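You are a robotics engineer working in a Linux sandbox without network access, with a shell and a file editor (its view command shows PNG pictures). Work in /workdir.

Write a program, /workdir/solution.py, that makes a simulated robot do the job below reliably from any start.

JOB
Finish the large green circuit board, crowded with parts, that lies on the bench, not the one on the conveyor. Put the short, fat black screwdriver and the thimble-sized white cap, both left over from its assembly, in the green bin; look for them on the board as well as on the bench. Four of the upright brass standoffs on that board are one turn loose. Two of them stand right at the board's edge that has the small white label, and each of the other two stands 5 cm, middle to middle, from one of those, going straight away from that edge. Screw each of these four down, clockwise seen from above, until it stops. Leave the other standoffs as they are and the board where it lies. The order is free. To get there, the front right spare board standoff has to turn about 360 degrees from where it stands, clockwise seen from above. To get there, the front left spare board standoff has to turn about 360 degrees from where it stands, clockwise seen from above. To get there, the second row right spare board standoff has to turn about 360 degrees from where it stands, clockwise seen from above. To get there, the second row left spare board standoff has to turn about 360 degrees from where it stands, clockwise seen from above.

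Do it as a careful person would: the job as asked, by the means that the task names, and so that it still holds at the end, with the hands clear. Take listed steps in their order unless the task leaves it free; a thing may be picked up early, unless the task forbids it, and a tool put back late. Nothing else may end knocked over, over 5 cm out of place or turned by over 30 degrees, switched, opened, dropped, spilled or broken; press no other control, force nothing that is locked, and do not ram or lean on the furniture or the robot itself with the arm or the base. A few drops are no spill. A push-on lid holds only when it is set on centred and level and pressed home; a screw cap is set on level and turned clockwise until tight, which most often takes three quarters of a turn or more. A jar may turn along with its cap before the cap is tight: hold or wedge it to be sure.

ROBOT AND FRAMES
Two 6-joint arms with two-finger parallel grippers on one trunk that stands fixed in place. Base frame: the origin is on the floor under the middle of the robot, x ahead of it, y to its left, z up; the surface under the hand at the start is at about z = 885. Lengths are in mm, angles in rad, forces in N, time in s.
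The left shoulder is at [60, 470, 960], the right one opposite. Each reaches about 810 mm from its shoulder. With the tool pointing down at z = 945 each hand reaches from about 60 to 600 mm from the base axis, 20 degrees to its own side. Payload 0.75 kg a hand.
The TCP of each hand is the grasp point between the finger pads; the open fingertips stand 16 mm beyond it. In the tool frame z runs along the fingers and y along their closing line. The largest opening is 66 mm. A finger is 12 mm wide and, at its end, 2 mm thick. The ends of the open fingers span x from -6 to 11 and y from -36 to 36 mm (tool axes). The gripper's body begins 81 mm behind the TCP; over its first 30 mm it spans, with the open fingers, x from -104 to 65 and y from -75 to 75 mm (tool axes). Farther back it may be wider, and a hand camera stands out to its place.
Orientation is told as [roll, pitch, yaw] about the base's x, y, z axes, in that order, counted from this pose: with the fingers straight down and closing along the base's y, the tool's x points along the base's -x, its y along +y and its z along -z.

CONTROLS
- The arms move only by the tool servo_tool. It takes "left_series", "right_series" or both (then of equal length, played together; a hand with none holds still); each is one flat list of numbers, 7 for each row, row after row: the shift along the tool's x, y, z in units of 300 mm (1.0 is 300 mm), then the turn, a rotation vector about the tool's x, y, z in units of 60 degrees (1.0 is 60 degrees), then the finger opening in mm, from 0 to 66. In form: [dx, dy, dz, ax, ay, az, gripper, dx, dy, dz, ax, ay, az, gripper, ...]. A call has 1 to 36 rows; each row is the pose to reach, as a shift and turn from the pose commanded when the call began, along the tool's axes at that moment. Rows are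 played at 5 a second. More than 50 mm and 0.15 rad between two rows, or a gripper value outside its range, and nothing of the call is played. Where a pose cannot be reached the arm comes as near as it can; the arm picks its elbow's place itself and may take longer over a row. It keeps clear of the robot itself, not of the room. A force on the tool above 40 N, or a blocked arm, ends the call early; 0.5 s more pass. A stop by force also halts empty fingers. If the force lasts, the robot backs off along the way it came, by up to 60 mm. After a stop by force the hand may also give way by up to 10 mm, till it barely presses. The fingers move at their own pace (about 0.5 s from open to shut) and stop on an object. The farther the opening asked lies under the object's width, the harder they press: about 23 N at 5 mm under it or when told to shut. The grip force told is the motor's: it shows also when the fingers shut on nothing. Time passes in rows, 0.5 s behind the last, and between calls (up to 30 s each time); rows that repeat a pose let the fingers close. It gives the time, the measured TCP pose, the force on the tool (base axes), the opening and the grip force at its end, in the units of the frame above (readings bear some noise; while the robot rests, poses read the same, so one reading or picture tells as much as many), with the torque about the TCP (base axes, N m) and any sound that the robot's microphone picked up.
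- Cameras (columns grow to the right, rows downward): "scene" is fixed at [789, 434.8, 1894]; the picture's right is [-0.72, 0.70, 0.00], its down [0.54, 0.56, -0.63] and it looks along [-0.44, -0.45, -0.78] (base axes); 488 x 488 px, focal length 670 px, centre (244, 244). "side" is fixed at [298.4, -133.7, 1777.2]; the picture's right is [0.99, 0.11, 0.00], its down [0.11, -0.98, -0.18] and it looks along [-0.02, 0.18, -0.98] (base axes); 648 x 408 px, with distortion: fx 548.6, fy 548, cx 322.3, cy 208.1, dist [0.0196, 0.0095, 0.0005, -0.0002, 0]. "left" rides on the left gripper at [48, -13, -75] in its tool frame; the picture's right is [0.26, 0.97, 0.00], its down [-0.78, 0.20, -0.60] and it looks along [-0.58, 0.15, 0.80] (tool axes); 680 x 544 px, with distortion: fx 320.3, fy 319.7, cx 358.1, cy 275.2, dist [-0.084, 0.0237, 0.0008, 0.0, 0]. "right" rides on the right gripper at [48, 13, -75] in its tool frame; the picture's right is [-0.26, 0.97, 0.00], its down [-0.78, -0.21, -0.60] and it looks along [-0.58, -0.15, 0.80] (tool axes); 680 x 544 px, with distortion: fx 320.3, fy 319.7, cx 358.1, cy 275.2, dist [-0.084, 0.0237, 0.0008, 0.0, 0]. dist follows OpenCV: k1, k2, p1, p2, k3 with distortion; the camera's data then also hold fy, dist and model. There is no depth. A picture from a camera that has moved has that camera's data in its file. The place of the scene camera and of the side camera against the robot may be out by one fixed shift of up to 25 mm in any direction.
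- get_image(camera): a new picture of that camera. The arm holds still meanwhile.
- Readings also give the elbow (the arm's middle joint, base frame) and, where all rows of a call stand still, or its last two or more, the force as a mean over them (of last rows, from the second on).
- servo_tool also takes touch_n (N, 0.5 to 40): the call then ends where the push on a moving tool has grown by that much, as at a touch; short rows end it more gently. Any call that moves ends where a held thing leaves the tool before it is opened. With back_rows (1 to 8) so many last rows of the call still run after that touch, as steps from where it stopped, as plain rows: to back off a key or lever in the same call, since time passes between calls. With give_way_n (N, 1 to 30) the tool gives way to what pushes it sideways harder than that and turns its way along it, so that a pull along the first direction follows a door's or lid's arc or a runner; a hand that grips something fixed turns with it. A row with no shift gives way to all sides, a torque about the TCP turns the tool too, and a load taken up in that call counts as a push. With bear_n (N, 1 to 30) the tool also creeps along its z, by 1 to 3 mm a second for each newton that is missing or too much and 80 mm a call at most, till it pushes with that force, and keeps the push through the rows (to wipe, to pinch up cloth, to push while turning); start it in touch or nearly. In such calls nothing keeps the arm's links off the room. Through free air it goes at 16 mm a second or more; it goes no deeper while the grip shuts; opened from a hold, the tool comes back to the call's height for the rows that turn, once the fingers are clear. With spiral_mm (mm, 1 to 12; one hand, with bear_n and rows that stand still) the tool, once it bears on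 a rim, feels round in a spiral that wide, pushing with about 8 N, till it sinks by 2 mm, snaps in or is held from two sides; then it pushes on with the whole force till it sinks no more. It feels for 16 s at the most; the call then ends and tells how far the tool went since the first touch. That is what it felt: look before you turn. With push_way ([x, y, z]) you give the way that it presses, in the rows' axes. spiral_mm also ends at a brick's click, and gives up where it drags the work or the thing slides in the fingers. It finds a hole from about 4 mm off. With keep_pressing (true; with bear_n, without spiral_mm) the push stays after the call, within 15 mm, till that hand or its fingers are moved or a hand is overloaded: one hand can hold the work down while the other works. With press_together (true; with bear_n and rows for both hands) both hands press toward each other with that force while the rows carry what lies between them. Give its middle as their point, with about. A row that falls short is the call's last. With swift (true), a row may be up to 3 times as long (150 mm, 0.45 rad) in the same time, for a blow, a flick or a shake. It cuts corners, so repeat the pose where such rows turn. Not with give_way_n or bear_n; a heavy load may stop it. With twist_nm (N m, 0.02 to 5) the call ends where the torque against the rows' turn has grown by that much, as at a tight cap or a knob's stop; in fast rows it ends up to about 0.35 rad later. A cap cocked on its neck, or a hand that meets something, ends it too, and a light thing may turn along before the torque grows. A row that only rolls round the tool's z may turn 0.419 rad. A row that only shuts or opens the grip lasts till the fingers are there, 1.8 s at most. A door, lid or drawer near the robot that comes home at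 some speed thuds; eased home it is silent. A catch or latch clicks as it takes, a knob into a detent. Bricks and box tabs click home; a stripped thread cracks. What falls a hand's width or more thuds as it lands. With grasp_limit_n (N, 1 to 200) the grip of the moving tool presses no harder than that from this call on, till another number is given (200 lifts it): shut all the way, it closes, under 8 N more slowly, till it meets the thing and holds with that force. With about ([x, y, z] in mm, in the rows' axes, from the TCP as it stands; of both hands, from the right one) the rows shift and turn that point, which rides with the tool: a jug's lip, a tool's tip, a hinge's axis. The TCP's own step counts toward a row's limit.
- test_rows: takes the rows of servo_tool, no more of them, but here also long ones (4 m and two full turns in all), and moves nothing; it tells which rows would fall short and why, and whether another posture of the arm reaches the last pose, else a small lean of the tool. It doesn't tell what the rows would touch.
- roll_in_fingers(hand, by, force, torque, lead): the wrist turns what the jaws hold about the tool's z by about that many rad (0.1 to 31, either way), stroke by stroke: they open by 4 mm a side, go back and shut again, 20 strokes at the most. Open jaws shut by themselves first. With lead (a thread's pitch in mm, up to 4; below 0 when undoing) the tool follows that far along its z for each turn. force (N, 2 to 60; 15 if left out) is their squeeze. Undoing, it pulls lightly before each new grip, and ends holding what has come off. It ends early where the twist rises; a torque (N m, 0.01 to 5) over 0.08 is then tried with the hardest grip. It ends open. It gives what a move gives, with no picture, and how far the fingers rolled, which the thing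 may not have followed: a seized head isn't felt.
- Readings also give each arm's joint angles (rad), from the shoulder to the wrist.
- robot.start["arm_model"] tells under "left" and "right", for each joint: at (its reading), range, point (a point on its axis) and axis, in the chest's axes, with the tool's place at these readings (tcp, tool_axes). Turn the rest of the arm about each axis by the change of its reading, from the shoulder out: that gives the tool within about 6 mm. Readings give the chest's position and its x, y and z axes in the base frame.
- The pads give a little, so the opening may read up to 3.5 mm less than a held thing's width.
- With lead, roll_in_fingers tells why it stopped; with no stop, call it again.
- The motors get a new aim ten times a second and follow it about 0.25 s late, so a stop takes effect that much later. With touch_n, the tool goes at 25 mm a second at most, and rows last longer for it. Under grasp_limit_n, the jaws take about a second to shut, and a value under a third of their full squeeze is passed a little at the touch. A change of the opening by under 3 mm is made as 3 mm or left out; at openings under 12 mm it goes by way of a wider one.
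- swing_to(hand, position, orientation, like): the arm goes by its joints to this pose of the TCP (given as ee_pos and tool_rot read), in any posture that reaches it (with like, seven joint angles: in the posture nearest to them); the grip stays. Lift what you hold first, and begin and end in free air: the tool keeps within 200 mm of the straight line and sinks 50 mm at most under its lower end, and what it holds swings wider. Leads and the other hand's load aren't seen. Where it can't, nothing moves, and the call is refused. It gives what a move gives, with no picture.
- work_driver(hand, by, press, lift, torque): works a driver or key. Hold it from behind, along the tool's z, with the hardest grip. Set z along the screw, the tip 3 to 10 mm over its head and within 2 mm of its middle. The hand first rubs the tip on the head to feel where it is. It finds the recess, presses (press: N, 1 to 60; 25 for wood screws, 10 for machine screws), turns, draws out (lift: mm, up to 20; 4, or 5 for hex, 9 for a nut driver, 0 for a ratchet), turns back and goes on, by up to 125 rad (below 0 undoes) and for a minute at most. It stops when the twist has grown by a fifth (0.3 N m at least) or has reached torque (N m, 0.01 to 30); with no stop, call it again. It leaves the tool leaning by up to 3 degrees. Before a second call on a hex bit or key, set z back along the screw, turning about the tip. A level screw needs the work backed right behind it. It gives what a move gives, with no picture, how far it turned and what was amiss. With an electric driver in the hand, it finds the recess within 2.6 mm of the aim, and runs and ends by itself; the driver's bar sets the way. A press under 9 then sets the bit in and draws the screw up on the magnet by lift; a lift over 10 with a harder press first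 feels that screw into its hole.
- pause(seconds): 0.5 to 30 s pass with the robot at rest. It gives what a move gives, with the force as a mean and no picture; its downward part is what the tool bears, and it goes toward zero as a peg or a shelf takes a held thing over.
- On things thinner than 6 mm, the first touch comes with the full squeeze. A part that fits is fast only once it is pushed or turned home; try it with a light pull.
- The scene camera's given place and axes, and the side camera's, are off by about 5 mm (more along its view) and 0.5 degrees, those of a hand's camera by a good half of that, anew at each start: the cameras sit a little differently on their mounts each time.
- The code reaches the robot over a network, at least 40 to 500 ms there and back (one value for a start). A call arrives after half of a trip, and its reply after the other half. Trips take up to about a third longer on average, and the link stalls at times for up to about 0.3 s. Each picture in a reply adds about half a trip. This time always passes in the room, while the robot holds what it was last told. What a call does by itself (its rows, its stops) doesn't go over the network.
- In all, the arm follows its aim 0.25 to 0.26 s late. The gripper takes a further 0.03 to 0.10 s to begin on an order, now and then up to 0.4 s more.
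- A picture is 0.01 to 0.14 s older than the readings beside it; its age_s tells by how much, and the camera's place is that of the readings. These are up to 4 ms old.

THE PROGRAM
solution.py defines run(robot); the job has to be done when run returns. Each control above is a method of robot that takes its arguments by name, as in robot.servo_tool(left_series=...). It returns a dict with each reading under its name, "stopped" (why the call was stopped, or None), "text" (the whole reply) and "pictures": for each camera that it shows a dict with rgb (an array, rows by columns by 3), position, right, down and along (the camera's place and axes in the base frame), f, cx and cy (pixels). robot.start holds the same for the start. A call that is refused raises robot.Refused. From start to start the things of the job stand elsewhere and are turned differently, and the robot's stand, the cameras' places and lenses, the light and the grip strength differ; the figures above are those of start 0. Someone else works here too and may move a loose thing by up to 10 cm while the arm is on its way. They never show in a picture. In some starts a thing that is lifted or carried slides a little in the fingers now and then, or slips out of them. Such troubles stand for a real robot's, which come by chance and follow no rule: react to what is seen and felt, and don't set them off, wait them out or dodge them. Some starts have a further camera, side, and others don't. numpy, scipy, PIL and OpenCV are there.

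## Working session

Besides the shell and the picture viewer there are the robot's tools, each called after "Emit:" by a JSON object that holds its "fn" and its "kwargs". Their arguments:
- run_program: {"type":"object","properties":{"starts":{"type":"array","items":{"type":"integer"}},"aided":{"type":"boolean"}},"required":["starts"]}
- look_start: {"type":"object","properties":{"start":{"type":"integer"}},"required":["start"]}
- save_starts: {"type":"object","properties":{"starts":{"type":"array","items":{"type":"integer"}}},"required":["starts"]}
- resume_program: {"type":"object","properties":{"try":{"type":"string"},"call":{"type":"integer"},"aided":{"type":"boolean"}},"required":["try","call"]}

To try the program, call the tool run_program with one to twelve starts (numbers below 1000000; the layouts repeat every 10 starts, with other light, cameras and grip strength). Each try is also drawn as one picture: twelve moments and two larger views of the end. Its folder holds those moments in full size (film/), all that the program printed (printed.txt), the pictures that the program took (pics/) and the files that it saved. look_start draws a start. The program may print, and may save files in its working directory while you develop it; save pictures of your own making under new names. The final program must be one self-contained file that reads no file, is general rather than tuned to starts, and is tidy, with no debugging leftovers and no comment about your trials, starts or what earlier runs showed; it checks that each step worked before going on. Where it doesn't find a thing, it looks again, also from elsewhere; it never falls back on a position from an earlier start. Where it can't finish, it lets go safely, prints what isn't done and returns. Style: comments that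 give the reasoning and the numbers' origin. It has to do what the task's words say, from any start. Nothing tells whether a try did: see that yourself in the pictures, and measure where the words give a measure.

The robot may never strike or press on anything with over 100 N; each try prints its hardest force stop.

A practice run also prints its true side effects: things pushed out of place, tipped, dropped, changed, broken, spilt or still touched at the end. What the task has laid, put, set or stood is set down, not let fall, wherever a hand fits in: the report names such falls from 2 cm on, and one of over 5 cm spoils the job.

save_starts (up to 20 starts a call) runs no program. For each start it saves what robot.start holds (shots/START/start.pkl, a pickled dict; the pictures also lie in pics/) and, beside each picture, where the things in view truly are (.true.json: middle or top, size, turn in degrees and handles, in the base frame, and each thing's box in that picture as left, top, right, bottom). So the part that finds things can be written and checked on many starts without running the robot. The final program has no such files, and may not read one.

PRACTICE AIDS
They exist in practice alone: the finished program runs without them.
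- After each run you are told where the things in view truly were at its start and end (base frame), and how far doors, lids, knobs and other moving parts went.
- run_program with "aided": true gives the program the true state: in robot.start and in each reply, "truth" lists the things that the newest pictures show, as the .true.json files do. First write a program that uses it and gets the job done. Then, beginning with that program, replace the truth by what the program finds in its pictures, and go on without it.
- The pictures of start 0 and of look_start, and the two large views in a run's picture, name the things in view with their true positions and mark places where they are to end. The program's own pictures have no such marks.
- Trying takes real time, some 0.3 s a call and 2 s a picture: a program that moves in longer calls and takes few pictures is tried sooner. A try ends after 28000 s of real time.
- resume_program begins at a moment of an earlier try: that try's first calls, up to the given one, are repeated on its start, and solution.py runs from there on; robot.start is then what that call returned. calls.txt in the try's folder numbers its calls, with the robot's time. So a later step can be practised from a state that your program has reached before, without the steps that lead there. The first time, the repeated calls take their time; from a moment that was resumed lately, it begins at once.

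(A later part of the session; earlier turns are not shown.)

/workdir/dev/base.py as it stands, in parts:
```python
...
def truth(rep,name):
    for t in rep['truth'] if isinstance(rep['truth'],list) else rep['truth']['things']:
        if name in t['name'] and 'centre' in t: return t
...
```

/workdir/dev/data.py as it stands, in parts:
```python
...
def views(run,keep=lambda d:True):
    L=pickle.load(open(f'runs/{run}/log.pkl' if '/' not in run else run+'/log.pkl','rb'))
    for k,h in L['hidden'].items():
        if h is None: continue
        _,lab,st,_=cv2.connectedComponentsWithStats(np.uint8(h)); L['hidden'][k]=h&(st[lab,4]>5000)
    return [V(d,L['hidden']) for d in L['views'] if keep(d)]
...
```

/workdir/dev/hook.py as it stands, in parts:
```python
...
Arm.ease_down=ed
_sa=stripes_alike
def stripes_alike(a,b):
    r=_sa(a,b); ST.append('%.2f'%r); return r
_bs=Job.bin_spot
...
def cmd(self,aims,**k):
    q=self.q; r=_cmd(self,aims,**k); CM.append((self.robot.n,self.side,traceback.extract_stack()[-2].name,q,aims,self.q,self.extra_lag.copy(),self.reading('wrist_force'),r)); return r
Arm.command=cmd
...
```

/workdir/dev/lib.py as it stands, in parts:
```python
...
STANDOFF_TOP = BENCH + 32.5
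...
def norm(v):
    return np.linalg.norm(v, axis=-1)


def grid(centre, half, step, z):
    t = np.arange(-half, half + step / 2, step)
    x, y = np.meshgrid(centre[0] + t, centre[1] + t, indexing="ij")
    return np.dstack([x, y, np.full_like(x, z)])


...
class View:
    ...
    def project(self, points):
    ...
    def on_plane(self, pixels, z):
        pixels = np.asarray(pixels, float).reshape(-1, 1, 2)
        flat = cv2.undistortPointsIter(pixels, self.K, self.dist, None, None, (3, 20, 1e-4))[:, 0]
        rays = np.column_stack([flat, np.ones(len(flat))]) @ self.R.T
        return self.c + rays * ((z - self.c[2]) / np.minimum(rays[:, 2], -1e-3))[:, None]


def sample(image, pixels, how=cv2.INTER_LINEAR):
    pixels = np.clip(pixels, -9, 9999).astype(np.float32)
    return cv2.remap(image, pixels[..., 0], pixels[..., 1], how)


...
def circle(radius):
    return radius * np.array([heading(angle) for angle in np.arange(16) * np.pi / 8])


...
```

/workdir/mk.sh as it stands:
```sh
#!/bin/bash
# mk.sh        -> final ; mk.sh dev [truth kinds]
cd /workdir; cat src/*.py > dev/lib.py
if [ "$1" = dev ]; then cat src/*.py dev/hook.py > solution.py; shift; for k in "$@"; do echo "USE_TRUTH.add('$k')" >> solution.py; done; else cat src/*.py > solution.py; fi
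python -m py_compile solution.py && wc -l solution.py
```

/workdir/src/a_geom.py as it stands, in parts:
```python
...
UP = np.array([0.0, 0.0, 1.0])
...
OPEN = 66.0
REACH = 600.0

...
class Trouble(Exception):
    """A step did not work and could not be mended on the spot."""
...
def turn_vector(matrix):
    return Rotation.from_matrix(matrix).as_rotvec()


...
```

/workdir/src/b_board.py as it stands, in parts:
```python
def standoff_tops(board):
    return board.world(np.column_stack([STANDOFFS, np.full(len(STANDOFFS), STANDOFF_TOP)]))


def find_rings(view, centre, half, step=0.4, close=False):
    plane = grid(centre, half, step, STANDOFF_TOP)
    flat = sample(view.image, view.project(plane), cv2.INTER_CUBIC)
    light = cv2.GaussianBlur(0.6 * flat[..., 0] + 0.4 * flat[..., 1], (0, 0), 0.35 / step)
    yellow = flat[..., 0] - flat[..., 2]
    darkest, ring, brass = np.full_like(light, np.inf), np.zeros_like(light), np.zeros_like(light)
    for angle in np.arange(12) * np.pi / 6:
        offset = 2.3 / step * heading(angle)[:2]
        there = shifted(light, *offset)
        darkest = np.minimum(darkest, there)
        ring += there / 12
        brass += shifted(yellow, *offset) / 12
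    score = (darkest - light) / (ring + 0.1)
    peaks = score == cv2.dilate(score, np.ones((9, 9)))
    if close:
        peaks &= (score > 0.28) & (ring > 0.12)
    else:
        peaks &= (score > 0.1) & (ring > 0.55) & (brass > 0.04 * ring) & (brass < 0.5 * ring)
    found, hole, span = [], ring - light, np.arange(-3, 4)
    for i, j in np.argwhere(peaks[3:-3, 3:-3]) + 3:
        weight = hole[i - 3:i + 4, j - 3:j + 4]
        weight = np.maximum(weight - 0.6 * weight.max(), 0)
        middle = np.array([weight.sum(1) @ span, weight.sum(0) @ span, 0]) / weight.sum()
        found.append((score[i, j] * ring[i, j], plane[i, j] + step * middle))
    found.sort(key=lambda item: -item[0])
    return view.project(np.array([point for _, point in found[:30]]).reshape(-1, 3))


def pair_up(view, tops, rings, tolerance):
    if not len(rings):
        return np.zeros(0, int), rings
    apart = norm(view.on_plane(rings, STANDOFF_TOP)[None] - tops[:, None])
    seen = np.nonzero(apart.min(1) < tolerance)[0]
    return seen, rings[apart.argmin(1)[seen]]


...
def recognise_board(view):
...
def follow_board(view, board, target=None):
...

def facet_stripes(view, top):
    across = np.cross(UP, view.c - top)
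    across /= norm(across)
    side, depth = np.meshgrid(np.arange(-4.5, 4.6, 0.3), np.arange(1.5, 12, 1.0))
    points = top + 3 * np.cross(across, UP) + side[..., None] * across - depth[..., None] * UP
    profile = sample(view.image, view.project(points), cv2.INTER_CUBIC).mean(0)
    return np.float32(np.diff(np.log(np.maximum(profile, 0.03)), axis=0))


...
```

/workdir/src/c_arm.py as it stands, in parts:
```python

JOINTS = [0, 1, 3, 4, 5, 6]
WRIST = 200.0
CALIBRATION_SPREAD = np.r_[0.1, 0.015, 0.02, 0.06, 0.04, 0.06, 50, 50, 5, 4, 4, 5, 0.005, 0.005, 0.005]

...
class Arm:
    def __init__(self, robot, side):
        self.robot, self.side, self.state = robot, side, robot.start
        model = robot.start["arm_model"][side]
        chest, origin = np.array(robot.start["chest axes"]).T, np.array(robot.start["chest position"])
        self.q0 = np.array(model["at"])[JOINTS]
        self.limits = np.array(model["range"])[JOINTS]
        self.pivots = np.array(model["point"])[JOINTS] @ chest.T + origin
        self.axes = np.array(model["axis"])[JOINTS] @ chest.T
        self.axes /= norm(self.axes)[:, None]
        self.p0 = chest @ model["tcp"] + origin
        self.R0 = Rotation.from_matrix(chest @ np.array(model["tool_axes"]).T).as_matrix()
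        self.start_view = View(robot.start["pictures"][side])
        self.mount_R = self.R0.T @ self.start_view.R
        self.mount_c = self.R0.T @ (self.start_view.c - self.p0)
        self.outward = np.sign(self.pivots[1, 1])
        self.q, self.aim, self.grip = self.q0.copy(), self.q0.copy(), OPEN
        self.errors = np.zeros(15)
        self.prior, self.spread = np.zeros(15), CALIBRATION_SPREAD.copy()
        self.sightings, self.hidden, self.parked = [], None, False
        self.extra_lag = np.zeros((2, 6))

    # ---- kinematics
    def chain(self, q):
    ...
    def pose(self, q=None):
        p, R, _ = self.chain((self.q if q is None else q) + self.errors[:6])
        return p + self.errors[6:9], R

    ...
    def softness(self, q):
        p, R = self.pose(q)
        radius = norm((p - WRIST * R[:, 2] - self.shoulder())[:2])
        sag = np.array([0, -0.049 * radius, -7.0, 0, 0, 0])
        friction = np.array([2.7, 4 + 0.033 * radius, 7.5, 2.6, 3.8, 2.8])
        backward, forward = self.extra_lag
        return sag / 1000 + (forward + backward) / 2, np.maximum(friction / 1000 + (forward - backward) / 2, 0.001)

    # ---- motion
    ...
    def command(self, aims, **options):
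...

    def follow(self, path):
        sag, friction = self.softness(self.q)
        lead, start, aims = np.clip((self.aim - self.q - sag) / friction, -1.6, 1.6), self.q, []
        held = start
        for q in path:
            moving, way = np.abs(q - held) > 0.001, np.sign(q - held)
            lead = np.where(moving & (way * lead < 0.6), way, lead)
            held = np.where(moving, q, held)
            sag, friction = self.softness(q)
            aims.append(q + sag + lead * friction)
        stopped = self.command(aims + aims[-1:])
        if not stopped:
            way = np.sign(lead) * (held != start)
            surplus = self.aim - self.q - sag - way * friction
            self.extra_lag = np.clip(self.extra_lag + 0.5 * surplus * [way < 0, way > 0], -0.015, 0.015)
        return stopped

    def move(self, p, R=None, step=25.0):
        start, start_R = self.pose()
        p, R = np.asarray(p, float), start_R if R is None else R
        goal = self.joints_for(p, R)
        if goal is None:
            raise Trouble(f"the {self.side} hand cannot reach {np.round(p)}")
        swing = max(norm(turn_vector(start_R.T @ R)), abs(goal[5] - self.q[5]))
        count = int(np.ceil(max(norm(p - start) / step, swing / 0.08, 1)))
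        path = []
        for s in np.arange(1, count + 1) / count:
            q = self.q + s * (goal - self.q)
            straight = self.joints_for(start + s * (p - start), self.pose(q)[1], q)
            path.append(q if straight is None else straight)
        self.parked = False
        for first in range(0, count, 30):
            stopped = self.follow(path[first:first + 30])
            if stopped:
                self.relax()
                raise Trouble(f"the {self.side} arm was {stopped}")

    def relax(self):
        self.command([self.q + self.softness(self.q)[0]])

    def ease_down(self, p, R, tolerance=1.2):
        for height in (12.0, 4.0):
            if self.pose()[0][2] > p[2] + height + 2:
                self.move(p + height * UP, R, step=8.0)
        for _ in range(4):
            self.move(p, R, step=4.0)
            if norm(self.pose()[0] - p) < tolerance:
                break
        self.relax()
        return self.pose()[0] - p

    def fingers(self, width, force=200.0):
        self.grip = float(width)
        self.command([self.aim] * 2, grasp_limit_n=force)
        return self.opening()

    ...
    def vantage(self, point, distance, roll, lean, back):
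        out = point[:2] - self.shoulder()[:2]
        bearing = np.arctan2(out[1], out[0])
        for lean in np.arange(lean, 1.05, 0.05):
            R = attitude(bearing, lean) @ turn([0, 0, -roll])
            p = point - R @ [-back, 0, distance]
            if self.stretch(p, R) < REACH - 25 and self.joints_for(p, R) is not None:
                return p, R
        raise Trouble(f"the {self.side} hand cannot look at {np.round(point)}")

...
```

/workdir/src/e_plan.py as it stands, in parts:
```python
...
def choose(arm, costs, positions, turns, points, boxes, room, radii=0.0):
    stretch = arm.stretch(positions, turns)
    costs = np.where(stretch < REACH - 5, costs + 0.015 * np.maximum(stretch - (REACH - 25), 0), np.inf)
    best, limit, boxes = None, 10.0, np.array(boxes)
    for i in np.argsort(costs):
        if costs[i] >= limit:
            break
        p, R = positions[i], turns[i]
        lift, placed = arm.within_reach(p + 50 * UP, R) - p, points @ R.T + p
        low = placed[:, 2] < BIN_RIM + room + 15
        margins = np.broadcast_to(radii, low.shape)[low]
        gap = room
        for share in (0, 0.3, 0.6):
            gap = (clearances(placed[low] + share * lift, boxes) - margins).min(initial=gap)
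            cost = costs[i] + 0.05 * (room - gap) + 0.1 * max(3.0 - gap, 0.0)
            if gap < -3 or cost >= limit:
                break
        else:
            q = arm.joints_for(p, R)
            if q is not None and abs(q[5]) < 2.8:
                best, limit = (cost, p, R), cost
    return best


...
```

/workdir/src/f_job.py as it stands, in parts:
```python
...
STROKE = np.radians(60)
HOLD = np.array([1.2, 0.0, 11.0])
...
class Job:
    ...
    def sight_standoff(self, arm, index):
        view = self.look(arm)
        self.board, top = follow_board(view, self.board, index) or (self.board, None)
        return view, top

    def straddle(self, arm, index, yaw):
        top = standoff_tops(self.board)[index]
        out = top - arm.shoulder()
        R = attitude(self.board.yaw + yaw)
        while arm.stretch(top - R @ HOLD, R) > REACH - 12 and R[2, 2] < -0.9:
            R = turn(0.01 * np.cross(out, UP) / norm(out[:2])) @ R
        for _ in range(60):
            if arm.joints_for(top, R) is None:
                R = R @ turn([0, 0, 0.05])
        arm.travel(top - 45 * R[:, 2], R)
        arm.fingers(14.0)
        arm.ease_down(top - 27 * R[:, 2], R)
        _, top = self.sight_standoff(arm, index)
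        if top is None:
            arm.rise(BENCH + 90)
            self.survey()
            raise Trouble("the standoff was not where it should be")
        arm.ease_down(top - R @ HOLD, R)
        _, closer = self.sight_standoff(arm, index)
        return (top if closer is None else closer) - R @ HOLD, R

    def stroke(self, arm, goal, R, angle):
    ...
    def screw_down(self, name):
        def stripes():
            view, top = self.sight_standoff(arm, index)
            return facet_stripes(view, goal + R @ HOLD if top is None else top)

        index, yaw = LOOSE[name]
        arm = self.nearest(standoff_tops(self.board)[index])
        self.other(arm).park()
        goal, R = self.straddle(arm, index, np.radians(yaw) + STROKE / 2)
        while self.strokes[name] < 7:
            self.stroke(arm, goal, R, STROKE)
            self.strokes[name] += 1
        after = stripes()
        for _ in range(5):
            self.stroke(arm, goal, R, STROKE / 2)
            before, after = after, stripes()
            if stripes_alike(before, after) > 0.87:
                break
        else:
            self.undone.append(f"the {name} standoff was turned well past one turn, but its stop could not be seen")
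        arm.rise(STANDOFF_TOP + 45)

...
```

```bash
cd /workdir; cat > dev/x3.py <<'E'
import sys,glob; sys.path.insert(0,'dev')
from data import *; from lib import *; import lib
np.set_printoptions(precision=1,suppress=True,linewidth=200)
ims=[]
for run,n in (('012_start21',69),('012_start21',74),('012_start22',94),('016_start44',74),('016_start40',31),('016_start43',41)):
    v=views(run,lambda d:d['n']==n)[0]
    tops=standoff_tops(v.board); im=np.ascontiguousarray(v.rgb.astype(np.uint8))
    rings=find_rings(v,v.board.xy,160,close=True); which,px=pair_up(v,tops,rings,7.0)
    print(run,n,v.why[-2],which, (v.on_plane(px,STANDOFF_TOP)[:,:2]-tops[which,:2]).ravel() if len(which) else None)
    for p in v.project(tops): cv2.circle(im,tuple(np.int32(p)),14,(255,0,0),1)
    for p in rings: cv2.circle(im,tuple(np.int32(p)),3,(0,0,255),1)
    ims.append(im[:360])
cv2.imwrite('v/a.png',np.vstack([np.hstack(ims[i:i+2]) for i in (0,2,4)])[...,::-1])
E
python dev/x3.py
```

```text
012_start21 69 stripes [0 2] [-1.2  2.4 -0.7  2.5]
012_start21 74 stripes [0 2 6] [-0.5  0.8  0.2  0.8 -6.2 -2.2]
012_start22 94 straddle [1 4] [0.  1.4 0.5 0. ]
016_start44 74 stripes [0 2 6] [ 0.4 -0.2  0.6  0.3 -6.4 -2.6]
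016_start40 31 straddle [0 2 6] [-0.3  0.6  0.   0.7 -0.1  0.3]
016_start43 41 straddle [0 2 6] [-0.1  0.1  0.1  0.3 -0.3 -0.1]
```

View /workdir/v/a.png

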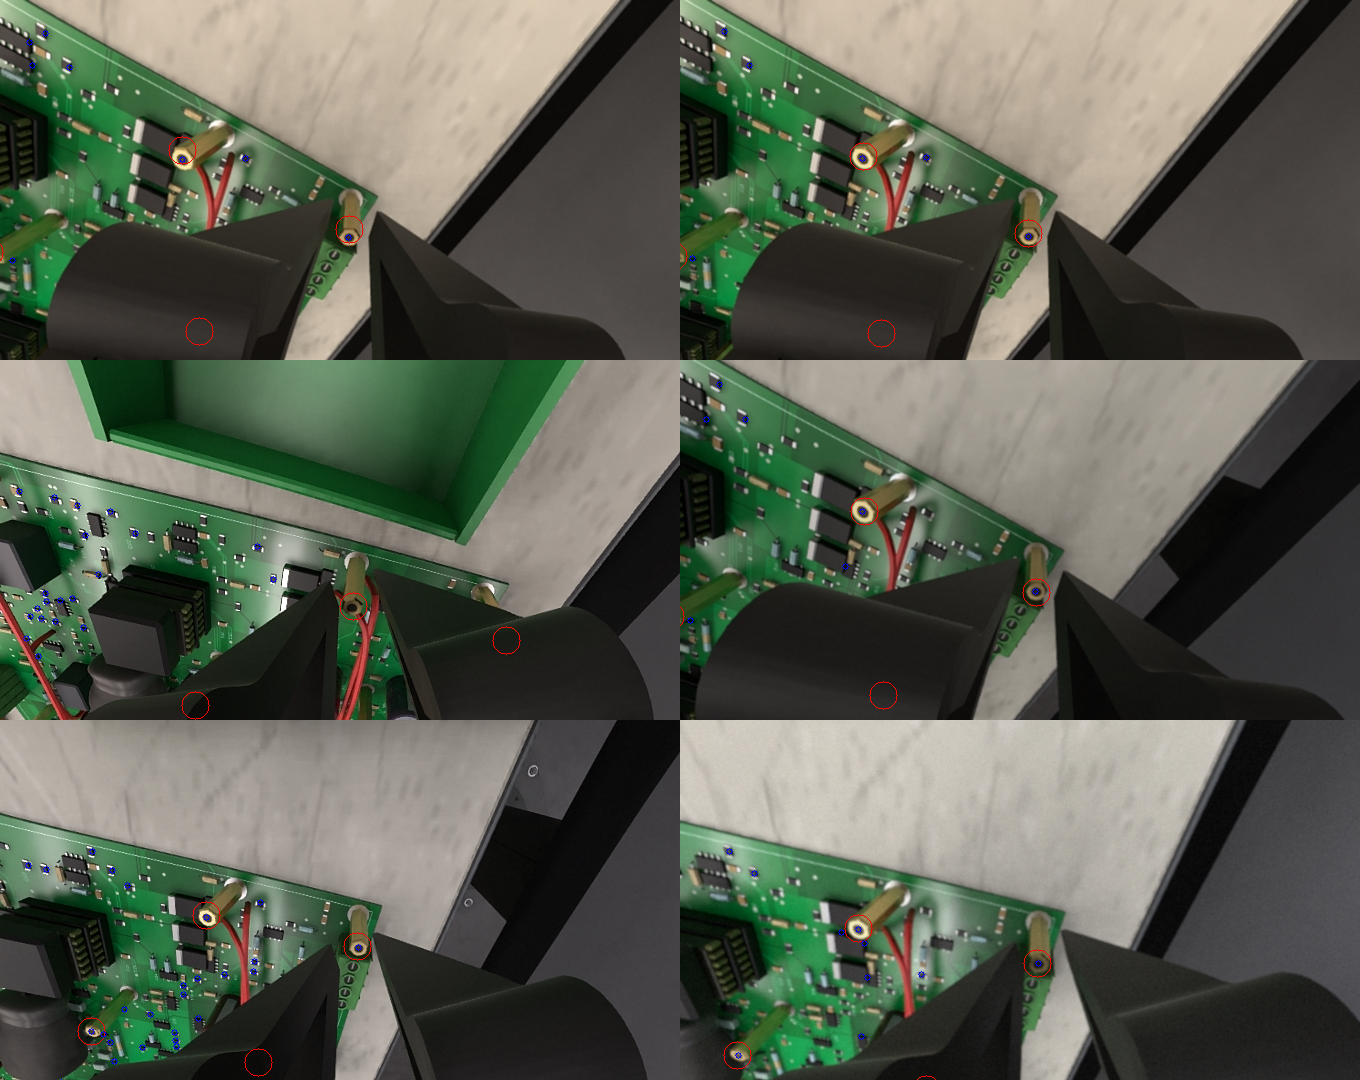

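```bash
cd /workdir; python - <<'E'
s=open('src/b_board.py').read()
s=s.replace("peaks &= (score > 0.28) & (ring > 0.12)","peaks &= (score > 0.28) & (ring > 0.12) & ((brass > 0.1 * ring) | (ring > 1.0))")
open('src/b_board.py','w').write(s)
E
./mk.sh dev; time python dev/x1.py 'runs/01[236]_start*' 4; python dev/x3.py
```

```text
1324 solution.py
runs/012_start20
runs/012_start21
runs/012_start22 94:2:none0,far1,yaw0 154:2:none0,far2,yaw0
runs/012_start26
runs/013_start30
runs/013_start32
runs/013_start36
runs/016_start40
runs/016_start41
runs/016_start42
runs/016_start43
runs/016_start44
runs/016_start45
3 714
012_start21 69 stripes [0 2] [-1.2  2.4 -0.7  2.5]
012_start21 74 stripes [0 2] [-0.5  0.8  0.2  0.8]
012_start22 94 straddle [1 2 4] [0.  1.4 0.5 0.6 0.5 0. ]
016_start44 74 stripes [0 2] [ 0.4 -0.2  0.6  0.3]
016_start40 31 straddle [0 2 6] [-0.3  0.6  0.   0.7 -0.1  0.3]
016_start43 41 straddle [0 2 6] [-0.1  0.1  0.1  0.3 -0.3 -0.1]
real	0m57.639s
user	1m22.361s
sys	0m5.104s
```

```bash
cd /workdir; python - <<'E'
import numpy as np
np.set_printoptions(precision=2,suppress=True,linewidth=200)
R=np.load('/workdir/v/rings.npy')
m=(R[:,2]==1)&(R[:,4]>2.2)&(R[:,5]>0.22)
print(R[m])
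m=(R[:,2]==1)&(R[:,0]==22)&np.isin(R[:,1],[94,154])
print(R[m])
E
```

```text
[[ 21.    69.     1.     0.     2.6    0.55   0.85   0.34   1.  ]
 [ 21.   127.     1.     2.     2.59   0.56   0.83   0.34   1.  ]
 [ 22.    86.     1.     2.     4.83   0.26   0.51   0.35   0.  ]
 [ 22.   144.     1.     2.     2.63   0.39   0.62   0.4    1.  ]
 [ 22.   144.     1.     2.     6.28   0.23   0.45   0.36   1.  ]
 [ 40.   184.     1.     1.     2.38   0.53   0.69   0.4    1.  ]
 [ 41.   254.     1.     1.     4.9    0.54   0.9    0.35   0.  ]
 [ 45.   100.     1.     2.     4.39   0.25   0.66   0.2    0.  ]
 [ 45.   133.     1.     2.     3.03   0.27   0.68   0.2    1.  ]
 [ 45.   133.     1.     2.     2.51   0.59   1.     0.36   1.  ]
 [ 45.   133.     1.     2.     6.02   0.25   0.51  -0.     1.  ]
 [ 45.   138.     1.     2.     6.61   0.29   0.65   0.22   1.  ]
 [ 45.   186.     1.     1.     2.67   0.54   0.63   0.37   1.  ]]
[[ 22.    94.     1.     2.     4.42   0.12   0.53   0.35   0.  ]
 [ 22.    94.     1.     2.     3.86   0.14   0.64   0.14   0.  ]
 [ 22.    94.     1.     2.     1.17   0.32   0.5    0.36   0.  ]
 [ 22.    94.     1.     2.     6.14   0.12   0.49   0.38   0.  ]
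 [ 22.   154.     1.     2.     1.74   0.12   0.44   0.18   1.  ]
 [ 22.   154.     1.     2.     1.42   0.27   0.55   0.42   1.  ]]
```

```bash
cd /workdir; python - <<'E'
s=open('src/b_board.py').read()
s=s.replace("peaks &= (score > 0.28) & (ring > 0.12)","peaks &= (score > 0.24) & (ring > 0.12)")
s=s.replace("""        peaks &= (score > 0.1) & (ring > 0.55) & (brass > 0.04 * ring) & (brass < 0.5 * ring)
""","""        peaks &= (score > 0.1) & (ring > 0.55) & (brass > 0.04 * ring) & (brass < 0.5 * ring)
        score = score * ring
""")
s=s.replace("found.append((score[i, j] * ring[i, j], plane","found.append((score[i, j], plane")
s=s.replace("""    apart = norm(view.on_plane(rings, STANDOFF_TOP)[None] - tops[:, None])
    seen = np.nonzero(apart.min(1) < tolerance)[0]
    return seen, rings[apart.argmin(1)[seen]]""","""    near = norm(view.on_plane(rings, STANDOFF_TOP)[None] - tops[:, None]) < tolerance
    seen = np.nonzero(near.any(1))[0]
    return seen, rings[near.argmax(1)[seen]]""")
open('src/b_board.py','w').write(s)
E
cp dev/lib.py dev/oldlib.py; ./mk.sh dev; time python dev/x1.py 'runs/01[236]_start*' 4; cat > dev/x4.py <<'E'
import sys,glob; sys.path.insert(0,'dev')
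from data import *; import lib, oldlib
a=b=0; ra=rb=0; n=0
for run in sorted(glob.glob('runs/016_start*')):
    for v in views(run,lambda d:'calibrate' in d['why'])[:10]:
        tops=lib.standoff_tops(v.board); rings=lib.find_rings(v,v.board.xy,160); n+=1
        for m in (lib,oldlib):
            w,px=m.pair_up(v,tops+[2,2,0],rings,6.0); good=(lib.norm(v.project(tops[w])-px)<2.5).sum() if len(w) else 0
            r=m.recognise_board(v); r=len(r[1]) if r else 0
            if m is lib: a+=good; ra+=r
            else: b+=good; rb+=r
print(n,a,b,ra,rb)
E
python dev/x4.py
```

```text
1325 solution.py
runs/012_start20
runs/012_start21
runs/012_start22 154:2:none0,far2,yaw0
runs/012_start26
runs/013_start30
runs/013_start32
runs/013_start36
runs/016_start40
runs/016_start41
runs/016_start42
runs/016_start43
runs/016_start44
runs/016_start45
2 714
60 375 371 336 336
real	0m59.588s
user	1m24.373s
sys	0m5.608s
```

```bash
cd /workdir; cat dev/w3.py; cat dev/w16.py; cat dev/w17.py
```

```text
import sys,time; sys.path.insert(0,'dev')
from data import *; from lib import *
import pickle
from multiprocessing import Pool
cv2.setNumThreads(1)
np.set_printoptions(precision=0,suppress=True,linewidth=200)
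pitch=lambda R:np.degrees(np.arccos(-R[2,2]))
def one(run):
    class R: start=pickle.load(open(f'shots/{run[-1]}/start.pkl','rb'))
    job=Job(R); out=run[-1]+': '
    vs=views(run,lambda d:'sight_standoff' not in d['why'] and 'bring' not in d['why'] and 'pick' not in d['why'])
    v=[v for v in vs if len(v.T)==3 and v.n>100][0]; job.board=v.board; job.bin=Place(*v.T['bin'][:2]); job.views=[w for w in vs if w.n<=v.n+8]
    job.places={SCREWDRIVER:Place(*v.T['screwdriver'][:2]),CAP:Place(v.T['cap'][0])}
    taker=job.nearest(job.bin.xy)
    for thing in (SCREWDRIVER,CAP):
      for trip in range(3):
        t0=time.process_time()
        d,h=((job.grasp_for(a,thing) or [np.inf])[0] for a in (taker,job.other(taker)))
        arm=job.picker(taker,thing)
        c,p,Rm=job.grasp_for(arm,thing); pl=job.places[thing]
        grip=Grip(thing,pl,job.floor(pl.xy),p,Rm,17. if thing.round else 35.)
        plan=job.bin_spot(arm,grip) if arm is taker else job.relay_spot(arm,taker,grip)
        job.places[thing]=grip.laid(*plan[1:])
        out+='\n  b%.0f g%.1f'%(TIP-grip.pad[2],clearances(hand_points(thing.opening)@Rm.T+p,job.obstacles(thing)).min())+' %s d%.2f h%.2f %s p%.0f -> c%.2f %s p%.0f t%.0f %.1fs'%(thing.name[:3],d,h,arm.side,pitch(Rm)+TIP*0,plan[0],job.bin.local([*job.places[thing].xy,0])[:2] if arm is taker else plan[1][:2],pitch(plan[2]),np.degrees(grip.tilt(plan[2])),time.process_time()-t0)
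        if arm is taker:
            out+=' gap %.1f'%clearances(hand_points(grip.width+RELEASE)@plan[2].T+plan[1],job.obstacles(thing)).min(); break
    return out
if __name__=='__main__': print(*Pool(2).map(one,RUNS),sep='\n')
import sys,glob; sys.path.insert(0,'dev')
from data import *; from lib import *
np.set_printoptions(precision=0,suppress=True,linewidth=200)
rows=[]
for d in sorted(glob.glob('runs/01[2369]_start*')):
    run=d[5:]
    class R: start=pickle.load(open(f'shots/{run[-1]}/start.pkl','rb'))
    job=Job(R); L=pickle.load(open(f'{d}/log.pkl','rb'))
    for n,side,who,q0,aims,q,lag,F,r in L['cm']:
        arm=getattr(job,side); st=arm.stretch(*arm.pose(q)); rows.append((st,norm(F)))
        if r and 'force' in r: print(run,n,who,'st %.0f->%.0f aim %.0f'%(arm.stretch(*arm.pose(q0)),st,arm.stretch(*arm.pose(aims[-1]))),'z %.0f'%(arm.pose(q0)[0][2]-885),'dq',1000*(aims[-1]-q0))
rows=np.array(rows)
for a in range(540,605,5):
    m=(rows[:,0]>=a)&(rows[:,0]<a+5)
    if m.any(): print(a,m.sum(),np.percentile(rows[m,1],[50,90,100]),end='; ')
import sys,glob; sys.path.insert(0,'dev')
from data import *; from lib import *
rows=[]
for k,d in enumerate(sorted(glob.glob(sys.argv[1]))):
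    run=d[5:]
    class R: start=pickle.load(open(f'shots/{run[-1]}/start.pkl','rb'))
    job=Job(R); L=pickle.load(open(f'{d}/log.pkl','rb'))
    for n,side,who,q0,aims,q,lag,F,r in L['cm']:
        if who not in('follow',) or r: continue
        arm=getattr(job,side); sag,fr=arm.softness(q); z=arm.pose(q)[0][2]-885; st=arm.stretch(*arm.pose(q))
        prev=aims[-3] if len(aims)>2 else q0
        for j in range(5):
            dq=q[j]-q0[j]; way=np.sign(aims[-1][j]-q[j]-sag[j])
            if abs(dq)>0.0015 and np.sign(dq)==way: rows.append((2*k+(side=='left'),j,way,abs(dq),1000*((aims[-1][j]-q[j]-sag[j])*way-fr[j]),st,z))
rows=np.array(rows)
for j in range(5):
  for w in(-1,1):
    print('j',j,'w',w,end=': ')
    for a,b in((0,.008),(.008,.025),(.025,.1),(.1,9)):
        m=(rows[:,1]==j)&(rows[:,2]==w)&(rows[:,3]>=a)&(rows[:,3]<b)&(rows[:,5]<580); x=rows[m]
        res=np.concatenate([x[x[:,0]==g,4]-np.median(x[x[:,0]==g,4]) for g in set(x[:,0])]) if len(x) else [0]
        print('n%3d %5.1f sd %4.1f in %4.1f |'%(len(x),np.median(x[:,4]),np.std(x[:,4]),np.std(res)),end=' ')
    print()
```

```bash
cd /workdir; python dev/w17.py 'runs/01[236]_start*'; python - <<'E'
import pickle,glob,numpy as np
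rows={}
for d in sorted(glob.glob('/workdir/runs/016_start*')):
    for who,n,off in pickle.load(open(d+'/log.pkl','rb'))['ed']: rows.setdefault(who,[]).append((n,np.linalg.norm(off),off[2]))
for k,r in rows.items():
    r=np.array(r); print(k,len(r),'calls %.1f'%r[:,0].mean(),'off',np.round(np.percentile(r[:,1],[50,90,100]),1),'z',np.round(np.percentile(r[:,2],[0,50,100]),1))
E
```

```text
j 0 w -1: n160  -0.4 sd  1.6 in  1.5 | n 20   0.2 sd  1.9 in  1.1 | n 57   0.7 sd  2.5 in  1.7 | n157   1.1 sd  2.6 in  2.4 | 
j 0 w 1: n171  -0.3 sd  1.7 in  1.6 | n 48   0.0 sd  1.6 in  1.4 | n 91   0.0 sd  1.6 in  1.4 | n144   0.3 sd  1.9 in  1.8 | 
j 1 w -1: n132  -0.3 sd  6.1 in  4.6 | n 81  -0.6 sd  5.7 in  3.5 | n 78   1.4 sd  5.5 in  2.6 | n245  -0.4 sd  8.8 in  6.8 | 
j 1 w 1: n248  -1.0 sd  8.3 in  6.9 | n186  -0.8 sd  6.3 in  4.0 | n118  -1.7 sd  5.3 in  5.0 | n223  -0.8 sd  7.1 in  5.8 | 
j 2 w -1: n 59  -1.5 sd  4.2 in  3.6 | n 49  -1.6 sd  5.7 in  3.6 | n161  -0.5 sd  4.4 in  3.9 | n232   0.1 sd  6.0 in  5.6 | 
j 2 w 1: n145   1.4 sd  5.7 in  4.4 | n254   0.5 sd  5.4 in  4.5 | n186   0.4 sd  6.4 in  5.6 | n233   1.1 sd  4.3 in  4.0 | 
j 3 w -1: n159  -1.5 sd  1.7 in  1.6 | n 29  -0.7 sd  4.5 in  3.9 | n 15   0.0 sd  4.5 in  2.7 | n 21   3.1 sd  3.8 in  3.4 | 
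j 3 w 1: n245  -0.9 sd  2.3 in  2.2 | n 40  -0.1 sd  2.6 in  2.4 | n 22   0.2 sd  8.0 in  7.9 | n 11   2.1 sd  2.6 in  0.9 | 
j 4 w -1: n 97   1.3 sd  3.9 in  3.3 | n226   1.3 sd  3.5 in  3.2 | n194   2.2 sd  4.0 in  3.6 | n196   2.1 sd  3.8 in  3.5 | 
j 4 w 1: n 60   0.1 sd  2.8 in  2.4 | n 32   1.4 sd  4.0 in  2.1 | n125   0.9 sd  3.0 in  2.6 | n239   1.1 sd  4.2 in  3.8 | 
straddle 51 calls 4.8 off [1.  1.8 3. ] z [-1.9 -0.1  2.5]
stroke 35 calls 3.0 off [0.8 1.8 3.6] z [-1.1  0.   3.3]
pick 14 calls 5.4 off [1.4 5.5 6.3] z [-0.9  0.9  6.3]
set_down 14 calls 4.1 off [1.2 1.9 2. ] z [-1.5 -0.   1.4]
```

```bash
cd /workdir; cp -r src dev/src_016; python - <<'E'
s=open('src/c_arm.py').read()
s=s.replace("""        self.extra_lag = np.zeros((2, 6))
""","")
s=s.replace("""        backward, forward = self.extra_lag
        return sag / 1000 + (forward + backward) / 2, np.maximum(friction / 1000 + (forward - backward) / 2, 0.001)
""","""        return sag / 1000, friction / 1000
""")
s=s.replace("friction = np.array([2.7, 4 + 0.033 * radius, 7.5, 2.6, 3.8, 2.8])","friction = np.array([2.7, 3.5 + 0.033 * radius, 7.5, 2.6, 4.5, 2.8])")
old=s[s.index("    def follow(self, path):"):s.index("    def move(self, p")]
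new='''    def follow(self, path, slack=()):
        sag, friction = self.softness(self.q)
        lead, held, aims = np.clip((self.aim - self.q - sag) / friction, -2.0, 2.0), self.q, []
        lead[list(slack)] = 0.0
        for q in path:
            moving, way = np.abs(q - held) > 0.001, np.sign(q - held)
            lead = np.where(moving & (way * lead < 0.6), way, lead)
            held = np.where(moving, q, held)
            sag, friction = self.softness(q)
            aims.append(q + sag + lead * friction)
        stopped = self.command(aims + aims[-1:])
        if stopped:
            self.relax()
            raise Trouble(f"the {self.side} arm was {stopped}")

'''
s=s.replace(old,new)
s=s.replace("""            stopped = self.follow(path[first:first + 30])
            if stopped:
                self.relax()
                raise Trouble(f"the {self.side} arm was {stopped}")
""","""            self.follow(path[first:first + 30])

    def nudge(self, p, R):
        here, here_R = self.pose()
        weight = np.array([1.0, 1.0, 1.0, 25.0, 25.0, 25.0])
        jacobian = self.chain(self.q + self.errors[:6])[2] * weight[:, None]
        jacobian[:, SHOULDER] = 0.0
        error = np.r_[p - here, turn_vector(R @ here_R.T)] * weight
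        self.follow([self.q + np.linalg.lstsq(jacobian, error, rcond=None)[0]] * 2, slack=[SHOULDER])
""")
old=s[s.index("    def ease_down("):s.index("    def fingers(")]
new='''    def ease_down(self, p, R, tolerance=1.2):
        for height in (12.0, 4.0, 0.0):
            if self.pose()[0][2] > p[2] + height + 2:
                self.move(p + height * UP, R, step=4.0 + height / 3)
        for _ in range(4):
            off = norm(self.pose()[0] - p)
            if off > 6:
                self.move(p, R, step=4.0)
            elif off > tolerance:
                self.nudge(p, R)
        self.relax()
        return self.pose()[0] - p

'''
s=s.replace(old,new)
s=s.replace("JOINTS = [0, 1, 3, 4, 5, 6]\n","JOINTS = [0, 1, 3, 4, 5, 6]\nSHOULDER = 1\n")
s=s.replace("< REACH - 25 and","< REACH - 30 and")
open('src/c_arm.py','w').write(s)
s=open('src/a_geom.py').read(); s=s.replace("REACH = 600.0","REACH = 585.0"); open('src/a_geom.py','w').write(s)
s=open('src/e_plan.py').read(); s=s.replace("np.where(stretch < REACH - 5, costs + 0.015 * np.maximum(stretch - (REACH - 25), 0), np.inf)","np.where(stretch < REACH - 2, costs + 0.015 * np.maximum(stretch - (REACH - 20), 0), np.inf)"); open('src/e_plan.py','w').write(s)
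s=open('src/f_job.py').read(); s=s.replace("> REACH - 12 and","> REACH - 17 and"); open('src/f_job.py','w').write(s)
s=open('dev/hook.py').read(); s=s.replace("self.extra_lag.copy()","np.zeros((2,6))"); open('dev/hook.py','w').write(s)
E
./mk.sh dev; time python dev/w3.py
```

```text
1329 solution.py
0: 
  b5 g0.4 scr d2.24 h0.88 right p43 -> c0.80 [ 7. -0.] p21 t21 1.3s gap 7.7
  b4 g19.1 cap d0.26 h1.00 right p15 -> c0.32 [52.  0.] p3 t12 3.8s gap 10.7
1: 
  b5 g2.4 scr d2.14 h0.78 left p4 -> c0.03 [269. -34.] p0 t0 8.0s
  b11 g49.3 scr d0.01 h0.01 right p0 -> c0.30 [ 9. -0.] p0 t0 0.0s gap 6.0
  b4 g10.6 cap d0.28 h0.37 right p15 -> c0.39 [51. -0.] p0 t15 3.9s gap 10.0
2: 
  b5 g1.8 scr d1.88 h0.80 right p42 -> c0.80 [ 7. -0.] p21 t21 0.8s gap 7.7
  b4 g28.9 cap d0.26 hinf right p15 -> c0.32 [52. -0.] p3 t12 3.6s gap 10.7
3: 
  b5 g3.0 scr d1.02 h0.69 right p27 -> c0.57 [-8.  0.] p15 t12 3.2s gap 7.8
  b4 g39.7 cap d0.00 hinf right p0 -> c0.03 [-52.  -0.] p0 t0 2.4s gap 11.4
4: 
  b8 g1.8 scr dinf h0.65 left p0 -> c0.20 [333. -11.] p3 t3 2.5s
  b11 g28.8 scr d0.05 h0.05 right p0 -> c0.30 [-9. -0.] p0 t0 0.0s gap 6.0
  b4 g13.7 cap d0.52 h0.41 right p30 -> c0.77 [-51.   0.] p9 t21 2.9s gap 6.2
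5: 
  b5 g2.1 scr dinf h0.84 left p4 -> c1.00 [263.  25.] p0 t0 7.2s
  b11 g10.1 scr d0.00 h0.04 right p0 -> c0.30 [43.  0.] p0 t0 0.0s gap 6.0
  b4 g10.6 cap d0.47 h0.31 right p27 -> c0.40 [-52.   0.] p18 t9 3.4s gap 10.7
6: 
  b5 g2.2 scr d1.33 h0.66 right p36 -> c0.70 [-7. -0.] p18 t18 3.7s gap 8.0
  b4 g22.6 cap d0.11 h0.63 right p6 -> c0.12 [-52.  -0.] p0 t6 2.9s gap 11.8
7: 
  b8 g2.1 scr d2.06 h0.59 left p0 -> c0.49 [316. -68.] p15 t15 5.3s
  b11 g47.5 scr d0.02 h0.32 right p0 -> c0.30 [43.  0.] p0 t0 0.0s gap 6.0
  b4 g18.5 cap d0.37 h0.98 right p21 -> c0.29 [-52.  -0.] p18 t3 4.4s gap 10.5
8: 
  b5 g3.0 scr d1.18 h0.97 right p27 -> c0.57 [42.  0.] p15 t12 0.3s gap 7.8
  b4 g88.0 cap d0.00 hinf right p0 -> c0.00 [-52.   0.] p0 t0 2.2s gap 12.4
9: 
  b5 g3.0 scr d0.92 h0.71 right p21 -> c0.48 [8. 0.] p12 t9 0.2s gap 8.0
  b4 g12.6 cap d0.01 h1.32 right p0 -> c0.13 [52.  0.] p0 t0 2.4s gap 9.5
real	0m34.971s
user	1m6.063s
sys	0m1.148s
```

```bash
cd /workdir; cat dev/u12.py; grep -ho "second row left [0-9.]* [0-9. ]*;" runs/01[0-6]_start*/printed.txt | tr '\n' ' '; cat > dev/x5.py <<'E'
import sys,glob; sys.path.insert(0,'dev')
from data import *; from lib import *; import lib
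rows=[]
for run in ('012_start26','016_start40','016_start45','016_start41'):
    ims=[]
    for v in views(run,lambda d:'stripes' in d['why']):
        tops=standoff_tops(v.board); idx=int(norm(tops[:,:2]-v.pose[0][:2]).argmin())
        if idx!=3: continue
        b,top=follow_board(v,v.board,idx) or (None,tops[idx]); c=np.int32(v.project(top))
        im=np.clip(v.image[c[1]-70:c[1]+30,c[0]-35:c[0]+35]*330,0,255).astype(np.uint8); ims.append(cv2.resize(im,None,fx=3,fy=3,interpolation=cv2.INTER_CUBIC))
    ims=(ims+[0*ims[0]]*6)[:6]; rows.append(np.hstack(ims))
cv2.imwrite('v/a.png',np.vstack(rows)[...,::-1])
E
python dev/x5.py
```

```text
import sys; sys.path.insert(0,'dev')
from data import *; from lib import *
np.set_printoptions(precision=2,suppress=True,linewidth=200)
N=['front right','front left','second row right','second row left']; res=[]
for run in ('010_start1','010_start2','010_start3','010_start4','010_start5','010_start8'):
  prev=None
  for v in views(run,lambda d:'sight_standoff' in d['why']):
    p,R=v.pose; tops=standoff_tops(v.board); k=norm(tops[:,:2]-p[:2]).argmin()
    f=follow_board(v,v.board,k)
    if f is None or p[2]>STANDOFF_TOP+15: prev=None; continue
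    now=v.truth[N[k]]['now']; b=facet_stripes(v,f[1])
    if prev and prev[0]==k: res.append((now-prev[1],stripes_alike(prev[2],b),stripes_alike(prev[2],facet_stripes(v,prev[3]))))
    prev=k,now,b,f[1]
for lo,hi in ((-1,1),(27,33)):
    r=[x for x in res if lo<=x[0]<=hi]; print(lo,hi,len(r)); print(' own',np.sort([x[1] for x in r])); print(' same top',np.sort([x[2] for x in r]))
second row left 1440.0 0.83 0.82 0.80 0.89; second row left 1440.0 0.63 0.80 0.87; second row left 1440.0 0.90; second row left 1440.0 0.79 0.45 0.71 0.83 0.81; second row left 1440.0 0.68 0.86 0.78 0.82 0.87; second row left 1440.0 0.92; second row left 1440.0 0.77 0.84 0.93; second row left 1440.0 0.83 0.88; second row left 1440.0 0.78 0.80 0.78 0.84 0.88; second row left 1440.0 0.72 0.67 0.77 0.62 0.70; 
```

View /workdir/v/a.png

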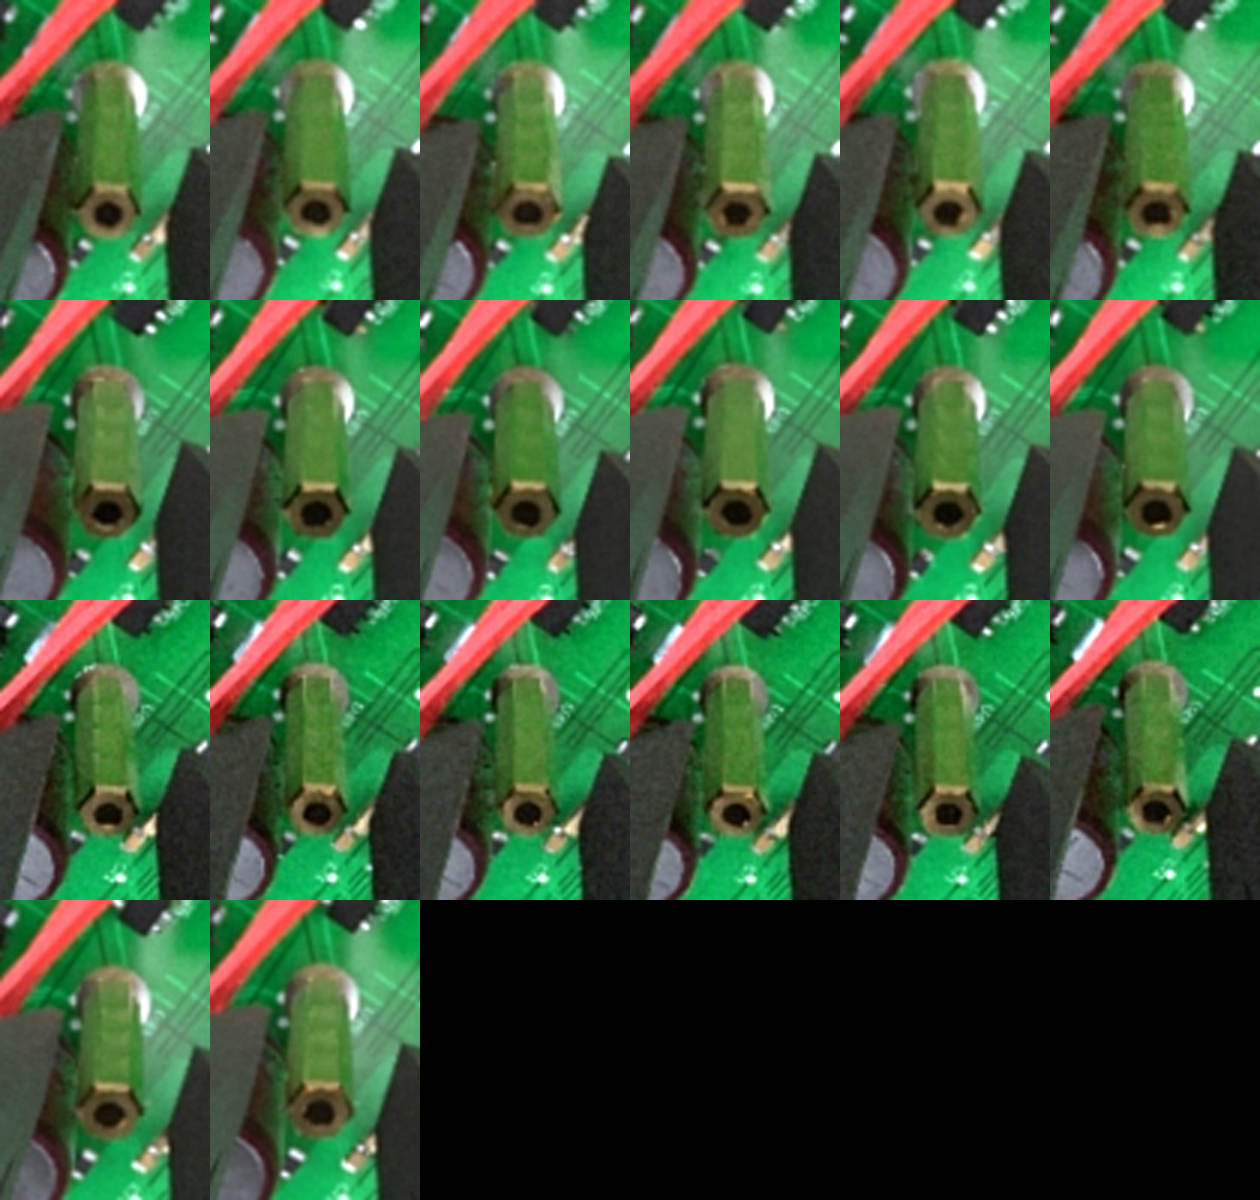

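```bash
cd /workdir; cat > dev/x6.py <<'E'
import sys,glob; sys.path.insert(0,'dev')
from data import *; from lib import *
np.set_printoptions(precision=2,suppress=True,linewidth=200)
N=['front right','front left','second row right','second row left']
rows=[]
for run in sorted(glob.glob('runs/01[0-6]_start*')):
  try: vs=views(run,lambda d:'sight_standoff' in d['why'])
  except Exception as e: continue
  for v in vs:
    p,R=v.pose; tops=standoff_tops(v.board); k=int(norm(tops[:,:2]-p[:2]).argmin())
    if p[2]>STANDOFF_TOP+16 or k>3: continue
    f=follow_board(v,v.board,k)
    if f is None: continue
    pts=grid(f[1],6,0.2,f[1][2])
    rows.append((run,k,v.truth[N[k]]['now'],f[0].yaw,sample(v.image,v.project(pts),cv2.INTER_CUBIC),v.c-f[1]))
pickle.dump(rows,open('v/hex.pkl','wb')); print(len(rows))
E
python dev/x6.py; cat > dev/x7.py <<'E'
import sys,pickle; sys.path.insert(0,'dev')
from lib import *
np.set_printoptions(precision=1,suppress=True,linewidth=200)
rows=pickle.load(open('v/hex.pkl','rb'))
off=grid([0,0],6,0.2,0)@[1,1j,0]
def phase(im,r0,w,sig,pw,ex):
    im=cv2.GaussianBlur(np.log(np.maximum(im,0)+0.1),(0,0),sig)
    gx,gy=np.gradient(im,axis=(0,1)); g=gx+1j*gy; m=np.abs(g)+1e-9; u=g/m
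    radial=np.abs((u*np.conj(off/(abs(off)+1e-9))[...,None]).real)
    wt=m**pw*(radial>ex)*np.exp(-((abs(off)-r0)/w)**2)[...,None]
    return (wt*u**6).sum()/wt.sum()
best=[]
for r0,w,sig,pw,ex in itertools.product((2.8,3.2,3.6),(0.5,0.9),(0.6,1.2),(1,2),(0,0.8)):
    z=np.array([phase(r[4],r0,w,sig,pw,ex)*np.exp(-6j*(r[3]-np.radians(r[2]))) for r in rows]); k=np.array([r[1] for r in rows])
    err=np.concatenate([np.degrees(np.angle(z[k==j]*np.conj(z[k==j].mean())))/6 for j in range(4)])
    best.append((np.percentile(abs(err),99),np.percentile(abs(err),[50,90,100]),np.percentile(abs(z)*100,[0,5,50]),r0,w,sig,pw,ex))
for b in sorted(best,key=lambda b:b[0])[:6]: print(*b)
print(sorted(set(int(r[2])%60//10 for r in rows)),sum(abs((r[2]%60)-30)<15 for r in rows))
E
python dev/x7.py
```

```text
415
6.093084355269507 [1.4 3.6 7.6] [10.  20.7 32.8] 3.2 0.5 0.6 1 0.8
6.196270639641008 [1.4 3.5 7.3] [ 5.5 17.4 29. ] 3.2 0.9 0.6 1 0.8
6.409110146792845 [1.4 3.1 8.9] [ 6.2 15.8 28.4] 2.8 0.9 0.6 1 0.8
6.466059761813852 [1.7 4.2 8.6] [ 9.3 19.6 31.7] 3.2 0.5 1.2 1 0.8
6.546131072103512 [1.6 3.7 9.8] [ 3.2 16.  28.3] 2.8 0.9 1.2 1 0.8
6.770452674984377 [1.5 3.4 8.7] [ 0.3 10.7 24.2] 2.8 0.9 0.6 1 0
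[0, 1, 2, 3, 4, 5] 72
```

```bash
cd /workdir; python - <<'E'
s=open('src/b_board.py').read()
s=s[:s.index("def facet_stripes")]+'''def hexagon_angle(view, top):
    points = grid(top, 6.0, 0.2, top[2])
    outward = ((points - top) @ [1, 1j, 0])[..., None]
    picture = np.log(np.maximum(sample(view.image, view.project(points), cv2.INTER_CUBIC), 0) + 0.1)
    along_x, along_y = np.gradient(cv2.GaussianBlur(picture, (0, 0), 0.6), axis=(0, 1))
    normal = np.arctan2(along_y, along_x)
    on_rim = np.exp(-((np.abs(outward) - 3.2) / 0.5) ** 2) * (np.abs(np.cos(normal - np.angle(outward))) > 0.8)
    return np.angle((on_rim * np.hypot(along_x, along_y) * np.exp(6j * normal)).sum()) / 6
'''
open('src/b_board.py','w').write(s)
s=open('src/f_job.py').read()
s=s.replace("""        def stripes():
            view, top = self.sight_standoff(arm, index)
            return facet_stripes(view, goal + R @ HOLD if top is None else top)
""","""        def angle():
            view, top = self.sight_standoff(arm, index)
            return hexagon_angle(view, goal + R @ HOLD if top is None else top)
""")
s=s.replace("after = stripes()","after = angle()").replace("after, stripes()","after, angle()")
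s=s.replace("if stripes_alike(before, after) > 0.87:","if np.cos(6 * (after - before)) > np.cos(6 * np.radians(12)):")
s=s.replace("for _ in range(5):\n            self.stroke(arm, goal, R, STROKE / 2)","for _ in range(12):\n            self.stroke(arm, goal, R, STROKE / 2)")
open('src/f_job.py','w').write(s)
s=open('dev/hook.py').read()
s=s.replace("""_sa=stripes_alike
def stripes_alike(a,b):
    r=_sa(a,b); ST.append('%.2f'%r); return r""","""_sa=hexagon_angle
def hexagon_angle(a,b):
    r=_sa(a,b); ST.append('%.0f'%np.degrees(r)); return r""")
open('dev/hook.py','w').write(s)
E
./mk.sh dev
```

```text
1326 solution.py
```

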